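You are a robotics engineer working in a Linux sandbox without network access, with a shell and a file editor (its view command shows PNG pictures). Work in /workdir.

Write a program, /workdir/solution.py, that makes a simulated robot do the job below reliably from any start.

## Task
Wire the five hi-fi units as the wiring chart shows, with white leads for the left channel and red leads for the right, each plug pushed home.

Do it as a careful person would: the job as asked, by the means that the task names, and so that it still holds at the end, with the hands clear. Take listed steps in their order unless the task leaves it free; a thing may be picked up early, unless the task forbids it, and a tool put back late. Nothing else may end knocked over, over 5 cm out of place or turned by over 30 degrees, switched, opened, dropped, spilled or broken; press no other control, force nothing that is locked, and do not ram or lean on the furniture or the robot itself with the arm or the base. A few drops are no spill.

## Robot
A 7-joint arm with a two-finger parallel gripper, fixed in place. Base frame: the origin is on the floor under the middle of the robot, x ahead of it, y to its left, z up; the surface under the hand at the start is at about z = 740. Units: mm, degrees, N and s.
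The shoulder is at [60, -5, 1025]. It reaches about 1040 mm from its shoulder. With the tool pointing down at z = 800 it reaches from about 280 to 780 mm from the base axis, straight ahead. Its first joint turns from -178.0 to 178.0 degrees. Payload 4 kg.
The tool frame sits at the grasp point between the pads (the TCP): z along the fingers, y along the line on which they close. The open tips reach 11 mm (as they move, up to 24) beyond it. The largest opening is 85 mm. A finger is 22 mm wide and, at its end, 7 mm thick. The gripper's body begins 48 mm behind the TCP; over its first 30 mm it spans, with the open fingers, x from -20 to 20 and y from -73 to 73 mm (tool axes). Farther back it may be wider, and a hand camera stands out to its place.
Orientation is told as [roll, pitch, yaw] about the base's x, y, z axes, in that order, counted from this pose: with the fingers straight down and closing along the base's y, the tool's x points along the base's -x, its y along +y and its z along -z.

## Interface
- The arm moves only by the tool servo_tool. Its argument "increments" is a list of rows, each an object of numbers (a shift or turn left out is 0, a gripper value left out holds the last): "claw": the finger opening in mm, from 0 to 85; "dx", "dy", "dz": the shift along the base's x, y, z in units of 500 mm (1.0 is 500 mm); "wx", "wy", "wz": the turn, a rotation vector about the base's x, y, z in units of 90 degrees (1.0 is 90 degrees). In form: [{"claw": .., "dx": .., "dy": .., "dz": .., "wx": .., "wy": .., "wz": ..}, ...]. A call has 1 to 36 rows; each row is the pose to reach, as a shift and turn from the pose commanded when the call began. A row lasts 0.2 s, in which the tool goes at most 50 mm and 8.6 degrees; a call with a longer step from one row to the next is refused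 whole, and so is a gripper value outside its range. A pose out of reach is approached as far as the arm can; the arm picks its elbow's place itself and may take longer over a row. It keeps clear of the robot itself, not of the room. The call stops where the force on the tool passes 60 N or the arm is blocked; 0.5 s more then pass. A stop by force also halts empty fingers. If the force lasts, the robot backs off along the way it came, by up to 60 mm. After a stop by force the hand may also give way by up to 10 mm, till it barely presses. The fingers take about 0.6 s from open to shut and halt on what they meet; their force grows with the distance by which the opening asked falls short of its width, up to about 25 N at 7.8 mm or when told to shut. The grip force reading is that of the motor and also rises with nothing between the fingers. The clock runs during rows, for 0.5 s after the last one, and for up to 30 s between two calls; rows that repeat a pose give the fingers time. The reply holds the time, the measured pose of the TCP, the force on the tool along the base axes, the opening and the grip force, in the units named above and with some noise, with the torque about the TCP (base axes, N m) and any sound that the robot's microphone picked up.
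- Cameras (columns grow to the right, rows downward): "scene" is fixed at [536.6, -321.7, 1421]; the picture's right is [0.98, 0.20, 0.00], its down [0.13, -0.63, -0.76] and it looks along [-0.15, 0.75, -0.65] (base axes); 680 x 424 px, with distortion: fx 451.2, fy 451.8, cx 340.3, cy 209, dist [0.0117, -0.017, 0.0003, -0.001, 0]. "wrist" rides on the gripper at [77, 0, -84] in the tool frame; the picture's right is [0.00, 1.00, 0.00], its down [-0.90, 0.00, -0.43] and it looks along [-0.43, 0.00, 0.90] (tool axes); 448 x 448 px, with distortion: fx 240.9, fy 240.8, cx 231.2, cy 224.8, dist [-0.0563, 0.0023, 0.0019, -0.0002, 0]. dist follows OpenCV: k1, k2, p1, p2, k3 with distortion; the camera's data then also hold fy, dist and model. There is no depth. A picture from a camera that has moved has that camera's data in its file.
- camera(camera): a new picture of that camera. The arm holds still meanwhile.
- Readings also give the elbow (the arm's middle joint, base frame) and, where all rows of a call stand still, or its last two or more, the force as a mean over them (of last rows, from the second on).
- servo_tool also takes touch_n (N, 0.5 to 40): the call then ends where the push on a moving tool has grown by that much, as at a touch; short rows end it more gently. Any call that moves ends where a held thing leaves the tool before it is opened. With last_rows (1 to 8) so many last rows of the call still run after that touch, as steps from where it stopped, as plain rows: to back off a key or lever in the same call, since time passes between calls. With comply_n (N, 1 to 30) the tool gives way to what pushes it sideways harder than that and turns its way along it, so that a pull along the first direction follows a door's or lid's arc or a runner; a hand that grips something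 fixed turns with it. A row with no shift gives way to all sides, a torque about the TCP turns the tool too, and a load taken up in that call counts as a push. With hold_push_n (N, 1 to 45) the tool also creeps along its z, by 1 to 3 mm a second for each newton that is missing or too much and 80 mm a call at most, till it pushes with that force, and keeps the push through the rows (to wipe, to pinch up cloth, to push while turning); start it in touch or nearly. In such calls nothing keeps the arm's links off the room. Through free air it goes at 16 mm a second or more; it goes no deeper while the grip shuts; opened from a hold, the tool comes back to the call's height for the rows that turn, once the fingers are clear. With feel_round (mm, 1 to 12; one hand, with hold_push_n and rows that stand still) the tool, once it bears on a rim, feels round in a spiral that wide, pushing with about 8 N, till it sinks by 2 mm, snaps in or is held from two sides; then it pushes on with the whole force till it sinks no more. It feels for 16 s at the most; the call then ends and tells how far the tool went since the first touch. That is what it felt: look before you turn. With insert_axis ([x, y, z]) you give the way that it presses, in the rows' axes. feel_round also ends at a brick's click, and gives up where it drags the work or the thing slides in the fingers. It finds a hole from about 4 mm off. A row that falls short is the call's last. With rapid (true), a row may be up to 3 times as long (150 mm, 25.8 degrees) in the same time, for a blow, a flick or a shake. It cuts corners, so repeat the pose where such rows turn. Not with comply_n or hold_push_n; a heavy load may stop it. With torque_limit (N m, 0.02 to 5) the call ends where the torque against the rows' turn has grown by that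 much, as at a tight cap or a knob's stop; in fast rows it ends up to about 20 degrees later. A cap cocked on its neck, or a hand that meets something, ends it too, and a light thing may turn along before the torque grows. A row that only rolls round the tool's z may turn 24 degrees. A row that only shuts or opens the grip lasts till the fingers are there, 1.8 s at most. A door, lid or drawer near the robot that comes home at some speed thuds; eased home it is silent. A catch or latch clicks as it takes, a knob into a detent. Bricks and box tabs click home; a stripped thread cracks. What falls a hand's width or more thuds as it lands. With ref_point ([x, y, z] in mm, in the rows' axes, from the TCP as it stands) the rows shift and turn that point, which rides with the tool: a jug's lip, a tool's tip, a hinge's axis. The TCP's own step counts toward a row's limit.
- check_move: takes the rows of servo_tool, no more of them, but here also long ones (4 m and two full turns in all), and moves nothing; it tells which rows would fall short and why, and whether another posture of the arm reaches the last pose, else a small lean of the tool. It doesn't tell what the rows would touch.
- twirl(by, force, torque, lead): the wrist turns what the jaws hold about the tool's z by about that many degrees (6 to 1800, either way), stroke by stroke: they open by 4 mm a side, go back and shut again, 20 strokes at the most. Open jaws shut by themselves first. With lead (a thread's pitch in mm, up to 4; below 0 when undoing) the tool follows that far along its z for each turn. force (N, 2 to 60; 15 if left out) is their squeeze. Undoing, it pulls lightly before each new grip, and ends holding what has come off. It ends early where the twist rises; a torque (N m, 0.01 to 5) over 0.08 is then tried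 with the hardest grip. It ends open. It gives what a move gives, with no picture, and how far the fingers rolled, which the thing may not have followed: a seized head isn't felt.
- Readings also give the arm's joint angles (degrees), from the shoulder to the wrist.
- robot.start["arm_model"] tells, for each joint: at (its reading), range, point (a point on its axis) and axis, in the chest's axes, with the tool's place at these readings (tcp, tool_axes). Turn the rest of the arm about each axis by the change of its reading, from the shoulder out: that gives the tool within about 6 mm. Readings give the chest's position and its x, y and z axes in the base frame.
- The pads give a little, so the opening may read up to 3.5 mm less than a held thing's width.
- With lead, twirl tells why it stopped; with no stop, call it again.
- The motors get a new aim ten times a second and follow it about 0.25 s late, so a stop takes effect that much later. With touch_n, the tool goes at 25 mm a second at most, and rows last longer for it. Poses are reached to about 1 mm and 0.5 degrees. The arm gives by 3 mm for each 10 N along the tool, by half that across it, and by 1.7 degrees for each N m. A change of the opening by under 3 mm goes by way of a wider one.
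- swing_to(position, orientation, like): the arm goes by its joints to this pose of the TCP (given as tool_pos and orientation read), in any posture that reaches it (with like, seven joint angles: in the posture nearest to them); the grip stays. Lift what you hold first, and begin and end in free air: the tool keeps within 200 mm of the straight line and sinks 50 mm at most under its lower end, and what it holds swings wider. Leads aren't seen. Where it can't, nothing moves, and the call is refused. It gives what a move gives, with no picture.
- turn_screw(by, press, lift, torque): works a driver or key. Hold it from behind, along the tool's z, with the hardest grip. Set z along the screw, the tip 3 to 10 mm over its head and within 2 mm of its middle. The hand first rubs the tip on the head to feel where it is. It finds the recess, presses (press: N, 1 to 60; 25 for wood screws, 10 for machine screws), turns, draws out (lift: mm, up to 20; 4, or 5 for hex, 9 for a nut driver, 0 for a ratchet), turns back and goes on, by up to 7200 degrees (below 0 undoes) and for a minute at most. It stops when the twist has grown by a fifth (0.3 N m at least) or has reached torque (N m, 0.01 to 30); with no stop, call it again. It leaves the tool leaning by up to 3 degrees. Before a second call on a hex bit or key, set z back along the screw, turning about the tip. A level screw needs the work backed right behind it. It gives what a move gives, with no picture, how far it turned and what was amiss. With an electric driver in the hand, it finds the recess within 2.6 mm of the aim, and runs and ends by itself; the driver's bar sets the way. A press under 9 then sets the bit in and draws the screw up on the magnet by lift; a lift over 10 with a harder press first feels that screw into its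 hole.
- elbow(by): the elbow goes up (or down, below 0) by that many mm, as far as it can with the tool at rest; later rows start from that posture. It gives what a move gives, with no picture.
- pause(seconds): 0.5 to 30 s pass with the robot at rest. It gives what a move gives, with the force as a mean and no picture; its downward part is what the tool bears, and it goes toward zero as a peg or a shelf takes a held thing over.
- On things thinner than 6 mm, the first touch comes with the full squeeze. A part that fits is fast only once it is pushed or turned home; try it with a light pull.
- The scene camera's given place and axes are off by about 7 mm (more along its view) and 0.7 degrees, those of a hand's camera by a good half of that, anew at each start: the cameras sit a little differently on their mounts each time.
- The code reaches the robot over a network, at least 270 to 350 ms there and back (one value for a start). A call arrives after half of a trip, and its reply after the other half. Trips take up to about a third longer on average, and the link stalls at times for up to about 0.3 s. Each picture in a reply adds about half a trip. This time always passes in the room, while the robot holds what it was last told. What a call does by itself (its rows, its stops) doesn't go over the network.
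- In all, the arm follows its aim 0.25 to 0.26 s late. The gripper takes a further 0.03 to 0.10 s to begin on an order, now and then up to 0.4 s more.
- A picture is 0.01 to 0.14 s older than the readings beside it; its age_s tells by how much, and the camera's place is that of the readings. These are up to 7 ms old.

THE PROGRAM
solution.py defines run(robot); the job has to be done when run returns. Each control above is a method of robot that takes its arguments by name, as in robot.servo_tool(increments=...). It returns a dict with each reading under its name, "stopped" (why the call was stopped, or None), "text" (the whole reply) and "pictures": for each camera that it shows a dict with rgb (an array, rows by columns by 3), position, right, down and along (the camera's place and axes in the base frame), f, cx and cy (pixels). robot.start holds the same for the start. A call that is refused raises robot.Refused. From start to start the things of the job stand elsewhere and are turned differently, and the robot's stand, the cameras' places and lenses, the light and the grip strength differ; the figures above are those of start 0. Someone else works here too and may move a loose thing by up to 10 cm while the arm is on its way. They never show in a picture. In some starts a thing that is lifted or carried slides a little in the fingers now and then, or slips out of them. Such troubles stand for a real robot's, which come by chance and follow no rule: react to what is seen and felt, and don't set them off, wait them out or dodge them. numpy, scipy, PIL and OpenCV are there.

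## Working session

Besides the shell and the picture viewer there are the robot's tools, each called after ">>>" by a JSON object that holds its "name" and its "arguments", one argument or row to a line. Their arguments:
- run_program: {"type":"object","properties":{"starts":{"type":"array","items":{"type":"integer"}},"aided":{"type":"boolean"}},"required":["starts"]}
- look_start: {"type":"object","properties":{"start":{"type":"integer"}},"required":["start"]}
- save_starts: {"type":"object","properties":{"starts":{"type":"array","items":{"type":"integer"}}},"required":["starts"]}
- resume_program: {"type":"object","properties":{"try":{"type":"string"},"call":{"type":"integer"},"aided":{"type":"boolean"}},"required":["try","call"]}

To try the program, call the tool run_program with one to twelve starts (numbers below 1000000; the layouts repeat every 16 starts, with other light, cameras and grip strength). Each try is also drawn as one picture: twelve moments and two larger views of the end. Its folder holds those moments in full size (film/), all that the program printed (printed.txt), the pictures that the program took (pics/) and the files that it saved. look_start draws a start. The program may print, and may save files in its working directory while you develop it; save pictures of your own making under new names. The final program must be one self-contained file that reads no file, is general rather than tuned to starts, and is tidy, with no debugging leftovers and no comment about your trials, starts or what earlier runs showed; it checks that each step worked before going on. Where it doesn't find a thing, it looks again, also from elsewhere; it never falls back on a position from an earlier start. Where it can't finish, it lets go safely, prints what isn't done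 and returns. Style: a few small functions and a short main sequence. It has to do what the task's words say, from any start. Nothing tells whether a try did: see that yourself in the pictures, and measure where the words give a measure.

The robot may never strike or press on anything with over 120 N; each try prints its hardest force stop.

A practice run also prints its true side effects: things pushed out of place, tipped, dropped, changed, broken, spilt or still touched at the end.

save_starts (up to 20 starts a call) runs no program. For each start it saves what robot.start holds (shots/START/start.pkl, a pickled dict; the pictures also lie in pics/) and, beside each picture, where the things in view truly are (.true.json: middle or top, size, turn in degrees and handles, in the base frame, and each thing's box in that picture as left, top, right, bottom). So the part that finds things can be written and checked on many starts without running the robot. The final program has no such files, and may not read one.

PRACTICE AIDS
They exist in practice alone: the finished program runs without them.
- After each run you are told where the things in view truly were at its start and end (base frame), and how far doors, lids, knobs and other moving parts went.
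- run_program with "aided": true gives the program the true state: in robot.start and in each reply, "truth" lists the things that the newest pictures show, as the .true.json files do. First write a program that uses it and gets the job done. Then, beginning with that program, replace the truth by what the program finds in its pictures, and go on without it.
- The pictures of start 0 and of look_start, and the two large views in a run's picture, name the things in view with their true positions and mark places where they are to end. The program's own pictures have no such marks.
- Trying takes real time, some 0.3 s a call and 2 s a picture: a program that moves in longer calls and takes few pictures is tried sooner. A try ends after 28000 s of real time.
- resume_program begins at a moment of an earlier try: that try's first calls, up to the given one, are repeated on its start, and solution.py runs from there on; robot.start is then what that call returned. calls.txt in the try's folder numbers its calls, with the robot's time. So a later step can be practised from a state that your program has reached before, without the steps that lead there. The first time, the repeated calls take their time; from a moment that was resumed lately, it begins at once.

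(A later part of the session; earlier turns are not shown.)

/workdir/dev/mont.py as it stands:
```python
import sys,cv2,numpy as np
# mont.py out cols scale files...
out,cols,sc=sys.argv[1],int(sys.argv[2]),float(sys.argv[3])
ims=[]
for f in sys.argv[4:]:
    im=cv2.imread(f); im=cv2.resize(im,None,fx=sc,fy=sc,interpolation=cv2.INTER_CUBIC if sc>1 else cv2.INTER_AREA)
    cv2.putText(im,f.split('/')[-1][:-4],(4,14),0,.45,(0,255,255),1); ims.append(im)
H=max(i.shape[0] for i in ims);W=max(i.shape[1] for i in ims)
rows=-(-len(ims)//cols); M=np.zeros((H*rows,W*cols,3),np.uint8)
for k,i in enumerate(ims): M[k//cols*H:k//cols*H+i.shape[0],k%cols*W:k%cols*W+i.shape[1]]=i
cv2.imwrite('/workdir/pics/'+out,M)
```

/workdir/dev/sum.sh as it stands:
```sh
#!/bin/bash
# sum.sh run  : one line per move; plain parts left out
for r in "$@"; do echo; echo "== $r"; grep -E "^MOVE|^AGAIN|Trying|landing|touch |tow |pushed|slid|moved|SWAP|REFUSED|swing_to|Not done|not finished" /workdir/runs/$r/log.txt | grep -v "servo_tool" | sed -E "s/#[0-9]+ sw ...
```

```bash
cd /workdir && dev/sum.sh 028_start3215 028_start3204 028_start3202 028_start3205 | cut -c1-230 | grep -vE "^ (3[3-9]|4[0-9]) w \[-2" | grep -vE "^ [0-9]+ [rw] \[[-0-9 ]*\] -?[0-9]+ [0-9.]+ -?[0-9]+ OK *$"; grep -h -A8 "injected pull" runs/028_start3205/log.txt | grep -E "seats|pull" ; grep -h seats runs/028_start3205/log.txt | tail -1
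```

```text
== 028_start3215
 SWING 
 0 r [-91 -142] 5 0.83 PARK > r [-95 -102] [-186 -107] -12 0.85 
 1 w [-147 -222] 7 0.89 -257 OK > w [-154 -182] [-161 -174] 23 0.91 
 2 w [-161 -174] 23 0.91 -106 OK Trying: injected pull 
 3 r [-53 -287] -31 0.84 -136 landing [0.14, -1, -3, 23, 0, 0] pushed [-13.9 0.5 -2.2] True Trying: injected swap 11 SWAP [-70 -317 747] [-236 -151 747] 
 5 r [-185 -107] -12 0.88 PARK Trying: injected brink [-318 -105 747] > r [-236 -151] [-271 -139] 4 0.87 > r [-240 -105] [-240 -105] 0 -1.0 
 6 r [-271 -139] 4 0.87 -227 OK > r [-240 -105] [-281 -98] 96 0.7 
 7 w [-98 -65] 6 0.9 PARK > w [-101 -25] [-204 -36] -12 0.96 
 9 w [-241 -72] -2 0.93 -197 pushed [-14.8 0.5 -1.4] True > w [-204 -36] [-186 -34] 78 0.87 Trying: injected swap 3 SWAP [-186 -34 747] [-163 112 747] 
 11 r [-48 148] -3 0.77 PARK Trying: injected brink [-300 150 747] > r [-49 189] [-144 196] -18 0.91 > r [-240 150] [-233 135] -18 0.91 
 12 r [-144 196] -18 0.91 PARK > r [-240 205] [-213 191] -33 0.92 
 13 w [-150 143] -9 0.93 197 OK Trying: injected pull > w [-163 110] [-126 82] -20 0.85 > r [-227 136] [-207 162] -24 0.91 AGAIN slid [-0.2 -0.1 0] pushed [-18.6 0.4 -0.5] True 
 15 w [-123 83] -21 0.89 106 pushed [-12.5 0.5 -1.9] True > r [-93 59] [-97 41] -15 0.83 > r [-205 191] [-161 161] 1 0.94 > r [-205 167] [-151 143] 10 0.89 
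 16 r [-151 143] 10 0.89 PARK landing [1.09, 53, 5, 23, 0, 0] tow 0.14 [-218 140 743] -10 [-295 135 747] > r [-161 161] [-171 163] -7 0.87 > r [-151 143] [-218 124] 1 0.93 
 17 r [-171 163] -7 0.87 PARK landing [0.31, 24, -2, 23, 0, 1] > r [-240 165] [-174 163] -9 0.87 > r [-218 124] [-202 122] -15 0.92 
 18 r [-96 40] -15 0.84 PARK landing [0.31, -34, 0, 23, 1, 0] > r [-96 21] [-180 19] 15 0.96 > r [-240 50] [-225 56] 7 0.89 
 19 r [-174 163] -9 0.85 PARK landing [0.3, 18, -2, 23, 0, 1] > r [-240 165] [-173 163] -15 0.84 
 20 r [-173 163] -15 0.84 PARK > r [-240 170] [-174 162] -15 0.8 
 21 r [-174 162] -15 0.8 PARK > r [-240 165] [-174 160] -15 0.81 
 22 r [-174 160] -15 0.81 PARK > r [-240 165] [-176 159] -15 0.97 
 23 r [-176 159] -15 0.97 PARK > r [-240 165] [-176 160] -15 0.9 
 24 r [-176 160] -15 0.9 PARK > r [-240 165] [-177 161] -12 0.8 
 25 w [-53 266] 9 0.82 46 slid [2 0.1 0.4] pushed [-13.8 0.6 -1.2] True > w [-59 307] [-67 276] 46 0.86 > r [-177 161] [-178 160] -18 0.5 
 26 w [-67 276] 46 0.86 289 pushed [-13.9 0.3 -1.6] True 
 27 r [-226 56] 6 0.91 167 OK Trying: injected pull > r [-180 19] [-164 17] -57 0.93 AGAIN slid [-0.2 -0.6 -0.8] pushed [-19.6 0.4 0.1] True 
 30 r [-177 160] -10 0.7 259 landing [2.29, 53, 5, 23, 1, 1] tow 0.06 [-219 170 743] -19 [-283 170 747] > r [-177 160] [-228 151] -21 0.89 
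 31 r [-228 151] -21 0.89 259 slid [0.5 -0.2 -6] pushed [-15.4 0.2 -2.2] True 
 32 r [-203 114] -13 0.81 16 landing [0.14, -18, 0, 23, 1, 0] touch 13.2 Trying again: the fingers came down on something > r [-203 114] [-211 107] -96 0.79 
 33 r [-211 107] -96 0.79 16 landing [0.3, 26, 0, 23, 0, 0] OK 
== 028_start3204
 SWING 
 0 r [-76 224] -5 0.8 PARK > r [-240 230] [-171 169] -30 0.91 
 1 r [-171 169] -30 0.91 PARK Trying: injected brink [-318 180 747] > w [-121 141] [-120 117] -9 0.83 > r [-240 180] [-311 175] -39 0.5 
 2 r [-84 258] -6 0.83 258 pushed [-15 0.6 -2.2] True > w [-183 265] [-180 274] -33 0.64 > r [-311 175] [-306 168] -60 0.87 
 3 r [-78 16] -2 0.81 PARK > w [-164 297] [-164 297] -29 0.0 > r [-79 56] [-186 49] -11 0.87 Trying: injected swap 2 SWAP [-303 165 747] [-186 49 747] 
 4 w [-117 101] 3 0.85 PARK landing [0.37, -33, -2, 23, 1, 0] Trying: injected brink [-300 100 747] > w [-240 100] [-294 95] 6 0.89 > w [-164 297] [-164 297] -29 0.0 
 5 w [-294 95] 6 0.89 105 landing [0.29, 19, 0, 23, 1, 1] slid [-7.8 -0.1 -0.4] OK Trying: injected pull > w [-119 116] [-40 127] -31 0.82 > w [-164 297] [-164 297] -29 0.0 > r [-192 50] [-206 46] -11 0.89 > r [-302 166] [-270 158
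 6 w [-40 127] -31 0.82 197 landing [0.17, -21, 0, 23, 1, 0] slid [-0.2 0.1 2.6] OK > w [-164 297] [-165 298] -26 0.33 
 8 w [-165 298] -29 0.93 288 landing [0.21, -24, 3, 23, 0, 0] OK > w [-178 278] [-115 198] -54 0.62 
 10 r [-206 46] -13 0.87 167 OK > r [-235 9] [-206 6] -73 0.92 
 11 r [-206 6] -73 0.92 75 pushed [-16.7 0.5 -2] True 
 12 w [-57 -180] -6 0.83 PARK > w [-64 -218] [-123 -207] 18 0.88 > w [-240 -175] [-230 -145] 39 0.87 
 13 w [-100 -61] 0 0.85 PARK > w [-100 -20] [-172 -15] -18 0.92 
 14 w [-121 -206] 18 0.88 PARK > w [-240 -215] [-222 -210] 28 0.89 > r [-120 -308] [-137 -306] -6 0.87 > r [-118 -274] [-139 -270] -8 0.85 
 15 r [-54 -99] -15 0.83 -45 OK Trying: injected pull > w [-233 -61] [-224 -59] -24 0.87 AGAIN slid [-1 -0.2 -0.4] pushed [-12.2 0.6 -2.8] False slid [-2 3.1 27] Trying again: the plug sits badly in the fingers > w [-224 -59] [-22
 17 w [-174 -17] -13 0.92 -15 touch 4.0 slid [-1.2 0.1 3] pushed [-47.7 -0.1 -1.3] False slid [1.2 -0.8 2.2] pushed [-45.1 0.6 1.9] False pushed [-45.6 0 -1.6] False slid [-0.2 0.5 1.1] pushed [-47.4 -0.4 0] False slid [0.8 -0.1 1
 18 w [-293 -15] 0 0.77 -198 landing [0.3, -16, 2, 23, 0, 0] slid [0 0.4 6.8] pushed [-16.1 0.7 -2.2] True > w [-110 -15] [-110 -15] 0 -1.0 
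 19 r [-146 -81] 13 0.88 PARK > w [-110 -15] [-110 -15] 0 -1.0 > r [-168 -42] [-216 -53] -7 0.91 
 20 w [-110 -15] 0 -1.0 -15 Trying again: the plug is not where it was > w [-110 -15] [-110 -15] 0 -1.0 
 21 w [-110 -15] 0 -1.0 -15 Trying again: the plug is not where it was > w [-110 -15] [-110 -15] 0 -1.0 
 22 w [-110 -15] 0 -1.0 -15 tow 1.34 [-153 -11 743] -17 [-283 -15 747] Trying again: the fingers do not hold the right thing > w [-110 -15] [-110 -15] 0 -1.0 
 23 w [-110 -15] 0 -1.0 -15 Trying again: the plug is not where it was > w [-110 -15] [-110 -15] 0 -1.0 
 24 w [-110 -15] 0 -1.0 -15 Trying again: the plug is not where it was > w [-110 -15] [-110 -15] 0 -1.0 
 25 w [-110 -15] 0 -1.0 -15 tow 1.61 [-171 -4 743] -20 [-295 -15 747] Trying again: the fingers do not hold the right thing > w [-110 -15] [-110 -15] 0 -1.0 
 26 w [-110 -15] 0 -1.0 -15 Trying again: the plug is not where it was > w [-110 -15] [-110 -15] 0 -1.0 
 27 w [-110 -15] 0 -1.0 -15 Trying again: the plug is not where it was > w [-110 -15] [-110 -15] 0 -1.0 
 28 r [-139 -270] -9 0.86 -136 OK > w [-221 -210] [-221 -210] 28 0.0 > w [-110 -15] [-194 -194] 18 0.87 > r [-138 -305] [-121 -315] -38 0.84 
 29 r [-121 -315] -38 0.84 -288 OK > w [-221 -210] [-221 -210] 28 -1.0 > w [-194 -194] [-154 -218] 22 0.9 
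 30 w [-233 -149] 38 0.81 -106 landing [0.3, 27, 0, 23, 0, 0] OK > w [-221 -210] [-136 -237] -51 0.9 > w [-154 -218] [-154 -218] 22 0.0 
 31 w [-136 -237] -51 0.9 -258 landing [0.14, -14, 3, 23, 1, 0] pushed [-14.1 0.8 -1.9] True Trying: injected pull > w [-154 -218] [-154 -218] 22 -1.0 AGAIN > w [-154 -218] [-154 -218] 22 -1.0 
 33 w [-154 -218] 22 -1.0 -15 tow 1.46 [-210 -230 743] 2 [-295 -242 747] Trying again: the fingers do not hold the right thing > w [-154 -218] [-154 -218] 22 -1.0 
 34 w [-154 -218] 22 -1.0 -15 Trying again: the plug is not where it was > w [-154 -218] [-154 -218] 22 -1.0 
 35 r [-241 -86] -3 0.9 -228 OK > w [-154 -218] [-154 -218] 22 0.0 > r [-217 -54] [-195 -56] 75 0.84 
 36 r [-195 -56] 75 0.84 -45 slid [2 -0.1 -1.1] pushed [-15.6 0.6 -2.4] True > w [-154 -218] [-154 -218] 22 -1.0 
 37 w [-154 -218] 22 -1.0 -15 Trying again: the plug is not where it was > w [-154 -218] [-154 -218] 22 -1.0 
 38 w [-154 -218] 22 -1.0 -15 tow 1.73 [-234 -231 743] 0 [-295 -247 747] Trying again: the fingers do not hold the right thing > w [-154 -218] [-154 -218] 22 -1.0 
 39 w [-154 -218] 22 -1.0 -15 Trying again: the plug is not where it was > w [-154 -218] [-154 -218] 22 -1.0 
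 40 w [-154 -218] 22 -1.0 -15 Trying again: the plug is not where it was > w [-154 -218] [-154 -218] 22 -1.0 
 41 w [-154 -218] 22 -1.0 -15 tow 2.07 [-254 -230 743] -3 [-295 -251 747] Trying again: the fingers do not hold the right thing > w [-154 -218] [-154 -218] 22 -1.0 
 42 w [-154 -218] 22 -1.0 -15 Trying again: the plug is not where it was > w [-154 -218] [-154 -218] 22 -1.0 
 43 w [-154 -218] 22 -1.0 -15 Trying again: the plug is not where it was > w [-154 -218] [-154 -218] 22 -1.0 
 44 w [-154 -218] 22 -1.0 -15 tow 2.27 [-279 -230 743] 0 [-295 -257 747] Trying again: the fingers do not hold the right thing > w [-154 -218] [-154 -218] 22 -1.0 
 45 w [-154 -218] 22 -1.0 -15 Trying again: the plug is not where it was > w [-154 -218] [-154 -218] 22 -1.0 
 46 w [-154 -218] 22 -1.0 -15 Trying again: the plug is not where it was > w [-154 -218] [-154 -218] 22 -1.0 
 47 w [-154 -218] 22 -1.0 -15 tow 2.51 [-210 -230 743] 2 [-295 -242 747] Trying again: the fingers do not hold the right thing > w [-154 -218] [-154 -218] 22 -1.0 
 48 w [-154 -218] 22 -1.0 -15 Trying again: the plug is not where it was > w [-154 -218] [-154 -218] 22 -1.0 Not done: selector OUT w 
== 028_start3202
 SWING 
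 0 r [-76 186] 15 0.83 PARK > r [-89 224] [-188 213] -15 0.92 
 1 w [-123 132] 5 0.89 198 OK > w [-120 95] [-106 92] -35 0.89 > r [-238 170] [-231 167] -17 0.92 
 2 w [-106 92] -35 0.89 106 OK Trying: injected pull 
 3 r [-75 54] -3 0.75 168 OK Trying: injected swap 8 SWAP [-72 21 747] [-87 -89 747] 
 5 w [-146 280] -10 0.94 46 OK > w [-139 320] [-139 308] 45 0.93 
 6 w [-139 308] 45 0.93 289 slid [-2.5 0 0.4] pushed [-17 -1.1 -0.8] True 
 7 r [-183 207] -17 0.93 259 pushed [-17.9 -1.1 -0.8] True > r [-227 164] [-211 170] -86 0.9 
 8 r [-211 170] -86 0.9 16 landing [0.13, -14, 0, 23, 1, 0] pushed [-16.9 -1 -1.1] True 
 9 w [-90 -171] -2 0.88 PARK Trying: injected brink [-318 -170 747] > w [-240 -170] [-235 -200] 21 0.93 > w [-91 -212] [-299 -134] 45 0.85 
 10 w [-235 -200] 21 0.93 -257 pushed [-16.6 -1.3 -1.5] True Trying: injected pull > w [-299 -134] [-300 -124] 99 0.8 Trying: injected swap 4 SWAP [-300 -124 747] [-109 -55 747] 
 11 r [-88 -89] -11 0.81 PARK > w [-300 -124] [-300 -124] 99 -1.0 > r [-92 -129] [-169 -106] 9 0.89 
 12 r [-144 -252] -3 0.82 PARK Trying: injected brink [-300 -250 747] > w [-300 -124] [-300 -124] 99 -1.0 > r [-150 -290] [-169 -287] 9 0.71 > r [-240 -250] [-298 -234] 42 0.8 
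 13 r [-169 -287] 9 0.71 -287 landing [0.95, 11, 0, 23, 1, 1] tow 0.17 [-238 -310 743] 32 [-295 -296 747] > w [-300 -124] [-300 -124] 99 -1.0 > r [-169 -287] [-228 -267] 25 0.84 
 14 r [-228 -267] 25 0.84 -287 landing [0.15, -26, 0, 23, 0, 0] Trying again: the fingers do not hold the right thing > w [-300 -124] [-300 -124] 99 -1.0 > r [-228 -267] [-215 -257] 42 0.87 
 15 r [-215 -257] 42 0.87 -287 landing [0.27, 7, 0, 23, 0, 0] slid [-9.8 -0.5 -4.5] pushed [-15.7 -1 -2.1] False slid [4.8 0.4 27] Trying again: the plug sits badly in the fingers > w [-300 -124] [-300 -124] 99 -1.0 > r [-288 -229
 17 r [-283 -237] 113 0.8 -135 tow 0.13 [-265 -277 743] -58 [-240 -239 747] > w [-300 -124] [-300 -124] 99 -1.0 > r [-283 -237] [-271 -209] 120 0.82 
 18 r [-271 -209] 120 0.82 -135 pushed [-17.1 -1.3 -0.6] True > w [-300 -124] [-300 -124] 99 -1.0 
 19 w [-300 -124] 99 -1.0 -105 Trying again: the plug is not where it was > w [-300 -124] [-300 -124] 99 -1.0 
 20 w [-300 -124] 99 -1.0 -105 Trying again: the plug is not where it was > w [-300 -124] [-300 -124] 99 -1.0 
 21 w [-300 -124] 99 -1.0 -105 tow 0.67 [-276 -231 743] -32 [-240 -157 747] > w [-300 -124] [-330 -178] 171 0.63 > r [-239 -78] [-230 -74] 0 0.89 
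 22 w [-330 -178] 171 0.63 -105 tow 0.08 [-278 -189 743] -20 [-240 -176 747] > w [-330 -178] [-290 -161] 166 0.86 > r [-169 -106] [-179 -106] 6 0.87 
 23 w [-290 -161] 166 0.86 -105 slid [-2 -0.2 1.1] pushed [-17.1 -1 -1] True 
 24 r [-178 -106] 7 0.88 PARK 
 25 w [-111 -54] 3 0.9 -197 pushed [-16.2 -1 -1] True > w [-109 -14] [-102 -23] 48 0.88 
 26 w [-102 -23] 48 0.88 -14 slid [-1 -0.4 6.4] pushed [-45.2 -0.5 -0.8] False pushed [-45.5 -0 0.7] False slid [-0.2 0.1 0] pushed [-15.8 -0.8 -3] True Trying: injected pull AGAIN 
 28 r [-240 -112] 0 0.9 -227 pushed [-16.9 -1 -1.9] True > r [-236 -78] [-217 -79] 81 0.82 
 29 r [-217 -79] 81 0.82 -44 pushed [-16.9 -1.1 -1.1] True 
== 028_start3205
 SWING 
 0 r [-58 -87] -8 0.86 PARK > r [-67 -49] [-206 -93] 16 0.85 > r [-240 -80] [-233 -71] 6 0.86 
 2 w [-63 -171] 17 0.91 -107 OK Trying: injected pull 
 3 r [-120 -281] -27 0.8 -137 OK Trying: injected swap 11 SWAP [-131 -314 747] [-206 -93 747] 
 5 w [-151 -58] 0 0.88 -198 OK > r [-206 -93] [-205 -95] 17 0.5 > r [-233 -71] [-216 -85] 12 0.54 
 7 r [-205 -97] 14 0.63 -228 landing [2.83, -34, -9, 23, 1, 0] tow 0.24 [-274 -121 743] 20 [-295 -150 747] > r [-205 -97] [-225 -124] 22 0.84 
 9 r [-217 -84] 89 0.76 -45 slid [-0.5 0 3.8] OK 
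 10 r [-143 190] -15 0.86 PARK Trying: injected brink [-318 200 747] > r [-240 200] [-220 191] -24 0.89 > r [-134 229] [-172 237] -24 0.87 
 11 w [-124 143] -12 0.89 196 OK Trying: injected pull > w [-131 105] [-118 95] -31 0.88 Trying: injected swap 17 SWAP [-118 95 747] [-65 290 747] AGAIN slid [-2.2 -0.5 0] pushed [-18.8 0.7 0.8] True 
 13 w [-119 95] -31 0.89 105 landing [0.14, -15, 2, 23, 1, 0] OK 
 16 r [-172 237] -24 0.89 258 OK Trying: injected pull AGAIN 
 19 w [-66 290] -22 0.83 45 OK > w [-49 327] [-84 276] 50 0.88 
Trying: injected pull
   seats [-17.5, -19.0]
Trying: injected pull
   seats [-18.0, -19.0, -18.5, -18.5, -31.0, -18.5, -18.0, -18.0, -17.5]
Trying: injected pull
   seats [-18.5, -18.0, -18.0, -18.0, -17.5, -17.5, -18.5, -18.0, -18.0, -18.5, -18.0, -18.0, -25.5]
   seats [-17.5, -18.0, -18.0, -18.0, -17.5, -18.0, -17.5, -17.5, -18.0, -17.5, -18.0, -18.5, -18.0, -18.0, -17.5, -18.0]
```

```bash
cd /workdir && python3 dev/mont.py t2.png 3 0.85 runs/028_start3204/s{12,13,14,15,16,17,18,19,20,21,23,30}.jpg
```

```text
[ WARN:0@0.057] global loadsave.cpp:275 findDecoder imread_('runs/028_start3204/s16.jpg'): can't open/read file: check file path/integrity
Traceback (most recent call last):
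  File "/workdir/dev/mont.py", line 6, in <module>
    im=cv2.imread(f); im=cv2.resize(im,None,fx=sc,fy=sc,interpolation=cv2.INTER_CUBIC if sc>1 else cv2.INTER_AREA)
                         ~~~~~~~~~~^^^^^^^^^^^^^^^^^^^^^^^^^^^^^^^^^^^^^^^^^^^^^^^^^^^^^^^^^^^^^^^^^^^^^^^^^^^^^^^
cv2.error: OpenCV(4.12.0) /io/opencv/modules/imgproc/src/resize.cpp:4208: error: (-215:Assertion failed) !ssize.empty() in function 'resize'
```

View /workdir/pics/t2.png

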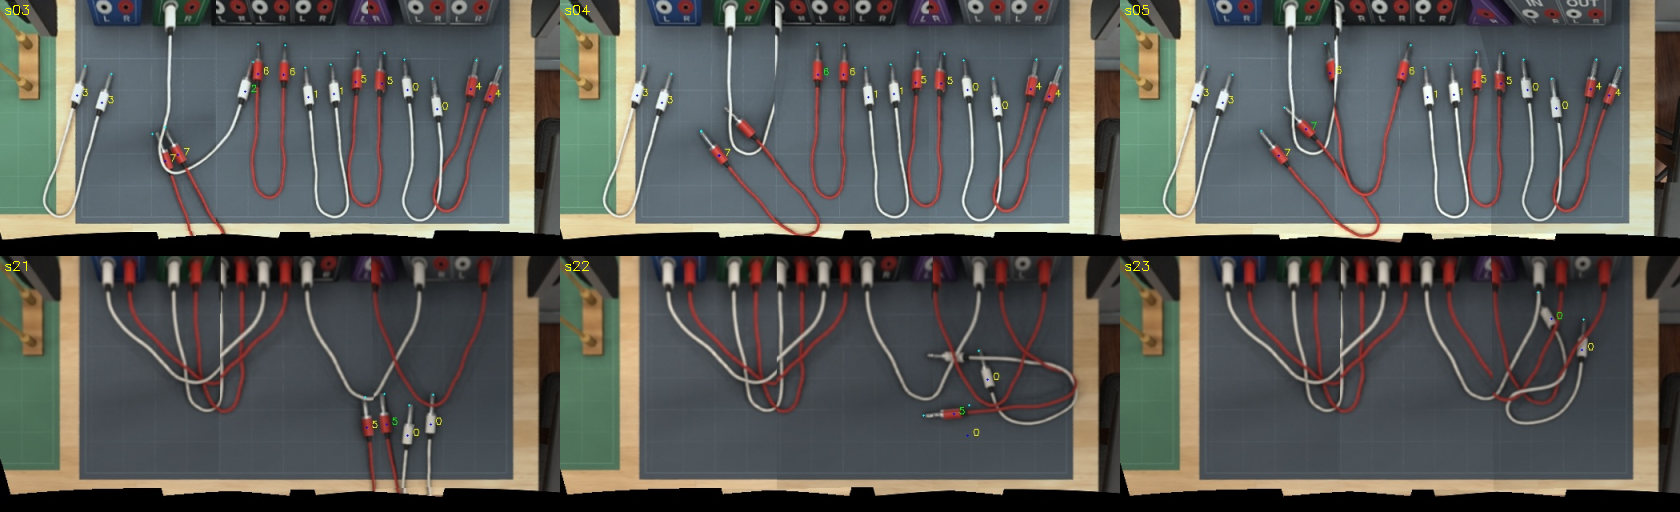

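```bash
cd /workdir && python3 dev/mont.py t2.png 3 0.85 runs/028_start3204/s{14,15,17,18,19,20,23,30,33}.jpg && dev/sum.sh 028_start3204 | grep -E "^ (15|17) " ; awk '/^AGAIN/{c++} c==1' runs/028_start3204/log.txt | head -75 | cut -c1-175 | grep -v "pic$" | sed -E 's/q \[[^]]*\]//; s/servo_tool//' | head -70
```

```text
 15 r [-54 -99] -15 0.83 -45 OK Trying: injected pull > w [-233 -61] [-224 -59] -24 0.87 AGAIN slid [-1 -0.2 -0.4] pushed [-12.2 0.6 -2.8] False slid [-2 3.1 27] Trying again: the plug sits badly in the fingers > w [-224 -59] [-224 -59] -24 -1.0 > r [-59 -137] [-152 -80] -8 0.88 > r [-110 -45] [-186 -41] -15 0.88 
 17 w [-174 -17] -13 0.92 -15 touch 4.0 slid [-1.2 0.1 3] pushed [-47.7 -0.1 -1.3] False slid [1.2 -0.8 2.2] pushed [-45.1 0.6 1.9] False pushed [-45.6 0 -1.6] False slid [-0.2 0.5 1.1] pushed [-47.4 -0.4 0] False slid [0.8 -0.1 1.1] pushed [-46.4 -0.3 0.2] False slid [0.2 -0.2 1.5] pushed [-46 0.3 -0.4] False Trying again: the plug did not go in > w [-224 -59] [-293 -15] 0 0.77 > w [-110 -15] [-110 -15] 0 -1.0 > r [-186 -41] [-172 -40] -8 0.9 
AGAIN ('selector', 'OUT', 'red')
  #399  t=817 [521.9, 316.7, 876.6] [-0.1, -9.8, 45.1] F [-0.6, -0.3, 1.3] gap 24.5  
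  #400  t=821 [533.8, 328.3, 794.2] [-0.1, -9.8, 45.1] F [-0.4, 0.2, 0.8] gap 24.5  
  #401  t=823 [533.8, 328.2, 794.5] [0.0, -10.0, 45.2] F [-0.39, 0.46, 0.5] gap 14.0  
   slid [-1.  -0.2 -0.4] [47, 45, 33]
  #403  t=825 [530.8, 325.1, 794.1] [0.0, -9.8, 45.3] F [-5.9, -2.7, 2.2] gap 14.0  stopped in row 3: the force on the tool changed
  #404  t=830 [545.1, 339.8, 791.3] [0.0, -8.3, 45.0] F [1.0, 1.4, 1.1] gap 14.0  stopped in row 16: the force on the tool changed
   pushed [-12.2   0.6  -2.8] False
   slid [-2.   3.1 27. ] [80, 64, 15]
  #406  t=834 [508.9, 302.5, 791.1] [-0.1, -8.6, 45.0] F [0.6, 0.7, -0.1] gap 14.0  heard: pop
  #407  t=840 [419.1, 212.8, 783.9] [-0.3, -9.9, 45.0] F [0.0, 0.1, 0.4] gap 14.0  
  #408  t=842 [418.1, 212.9, 766.6] [-0.3, -9.8, 45.0] F [0.3, 0.5, 0.2] gap 14.0  
Trying again: the plug sits badly in the fingers.
  #409  t=843 [418.4, 212.6, 766.5] [-0.1, -10.2, 45.0] F [0.06, 0.05, 0.0] gap 26.4  
  #410  t=848 [418.4, 212.9, 870.4] [-0.1, -10.2, 45.0] F [0.7, -0.4, -0.8] gap 26.4  
  #412  t=850 [587.2, 107.0, 939.5] [0.6, -0.2, 45.4] F [0.4, -0.6, -0.9] gap 84.7  
  #415  t=854 [418.2, 274.3, 941.2] [-0.3, 0.1, 45.1] F [0.3, -0.7, -0.3] gap 84.7  
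  #418  t=857 [247.8, 445.4, 939.9] [-0.2, 0.1, 45.1] F [0.1, -0.2, 0.1] gap 84.7  
  #421  t=859 [262.8, 545.2, 939.0] [-0.1, 0.3, 45.1] F [-1.3, 0.0, 0.1] gap 84.7  
  #424  t=862 [396.7, 408.3, 939.6] [0.2, 0.0, 45.2] F [0.6, 0.1, 0.1] gap 84.7  
  #427  t=865 [553.2, 253.2, 940.5] [0.2, 0.0, 45.2] F [-0.4, -0.1, -0.1] gap 84.7  
  #430  t=869 [687.7, 120.4, 939.7] [-0.1, 0.0, 44.8] F [-0.2, -0.4, 0.4] gap 84.7  
   seats [-18.0, -17.5, -18.0, -18.0, None, -18.0, -17.5, -18.5, -18.5]
   moved white [-224.  -59.] [-224.  -59.] -24 -1.0
   moved red [ -59. -137.] [-152.  -80.] -8 0.88
   moved red [-110.  -45.] [-186.  -41.] -15 0.88
MOVE 17 t 868.7 white [-174.  -17.] -13 0.92 ('selector', 'OUT', 'white') -15
  #433  t=878 [432.3, 258.8, 873.1] [-0.5, -0.2, 32.1] F [0.9, -0.5, -0.8] gap 22.2  
   landing [0.01, 0.0, 2.0, 23.0, 0.0, 0.0]
  #436  t=883 [404.5, 241.4, 802.5] [0.1, -10.2, 26.8] F [0.5, 0.1, -0.1] gap 22.2  
  #437  t=887 [410.3, 247.2, 769.4] [0.1, -10.2, 26.8] F [0.3, 0.7, 0.6] gap 22.2  stopped in row 17: the force on the tool chang
   touch 4.0 [0.2 0.3 0. ]
  #438  t=889 [410.7, 245.3, 769.9] [-0.2, -9.8, 27.4] F [-0.8, 1.2, 1.8] gap 22.2  
  #439  t=890 [410.6, 244.8, 768.8] [-0.3, -9.8, 27.4] F [-0.23, -0.41, 0.63] gap 14.2  
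  #440  t=893 [481.0, 316.0, 821.4] [-0.2, -9.7, 45.0] F [0.1, -0.5, -1.0] gap 14.2  
   slid [-1.2  0.1  3. ] [111, 115, 25]
  #442  t=898 [499.7, 336.1, 793.8] [-0.3, -6.6, 45.1] F [-1.1, -0.6, 0.7] gap 14.2  stopped in row 15: the force on the tool chan
   pushed [-47.7  -0.1  -1.3] False
   slid [ 1.2 -0.8  2.2] [133, 121, 46]
  #444  t=901 [500.7, 338.0, 797.9] [-0.3, -4.5, 45.1] F [-0.7, -0.6, 0.2] gap 14.2  stopped in row 10: the force on the tool chan
   pushed [-45.1   0.6   1.9] False
   slid [-0.8  0.  -0.8] [122, 106, 35]
  #446  t=905 [501.1, 337.6, 797.4] [-0.2, -5.3, 45.2] F [-0.3, -0.2, 0.3] gap 14.2  stopped in row 10: the force on the tool chan
   pushed [-45.6   0.   -1.6] False
   slid [-0.2  0.5  1.1] [120, 103, 42]
  #448  t=908 [500.6, 336.4, 792.5] [-0.1, -4.3, 44.9] F [-0.3, -0.4, -0.7] gap 14.2  stopped in row 9: the force on the tool chan
   pushed [-47.4  -0.4   0. ] False
   slid [ 0.8 -0.1  1.1] [132, 104, 33]
  #450  t=912 [499.2, 338.9, 795.8] [-0.5, -2.9, 44.9] F [-1.4, -1.2, 0.5] gap 14.2  stopped in row 10: the force on the tool chan
   pushed [-46.4  -0.3   0.2] False
   slid [ 0.2 -0.2  1.5] [145, 109, 58]
  #452  t=915 [502.9, 336.2, 795.5] [-0.2, -1.3, 45.0] F [-0.5, -0.4, 0.0] gap 14.2  stopped in row 10: the force on the tool chan
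   pushed [-46.    0.3  -0.4] False
  #453  t=917 [491.7, 324.4, 796.8] [-0.4, -2.0, 45.0] F [0.2, 0.0, -0.8] gap 14.2  
  #454  t=925 [362.6, 204.2, 784.9] [-0.2, -9.9, 45.3] F [0.1, -0.9, -0.4] gap 14.2  
  #455  t=926 [358.4, 201.7, 784.7] [-0.2, -9.8, 45.3] F [-0.3, -0.4, 0.1] gap 14.2  
  #456  t=928 [358.2, 201.9, 768.5] [-0.2, -9.8, 45.3] F [-0.6, 0.3, 1.2] gap 14.2  stopped in row 5: the force on the tool change
Trying again: the plug did not go in.
  #457  t=930 [358.4, 201.9, 768.5] [-0.2, -9.8, 45.3] F [-0.16, 0.16, -0.09] gap 27.1  
```

View /workdir/pics/t2.png

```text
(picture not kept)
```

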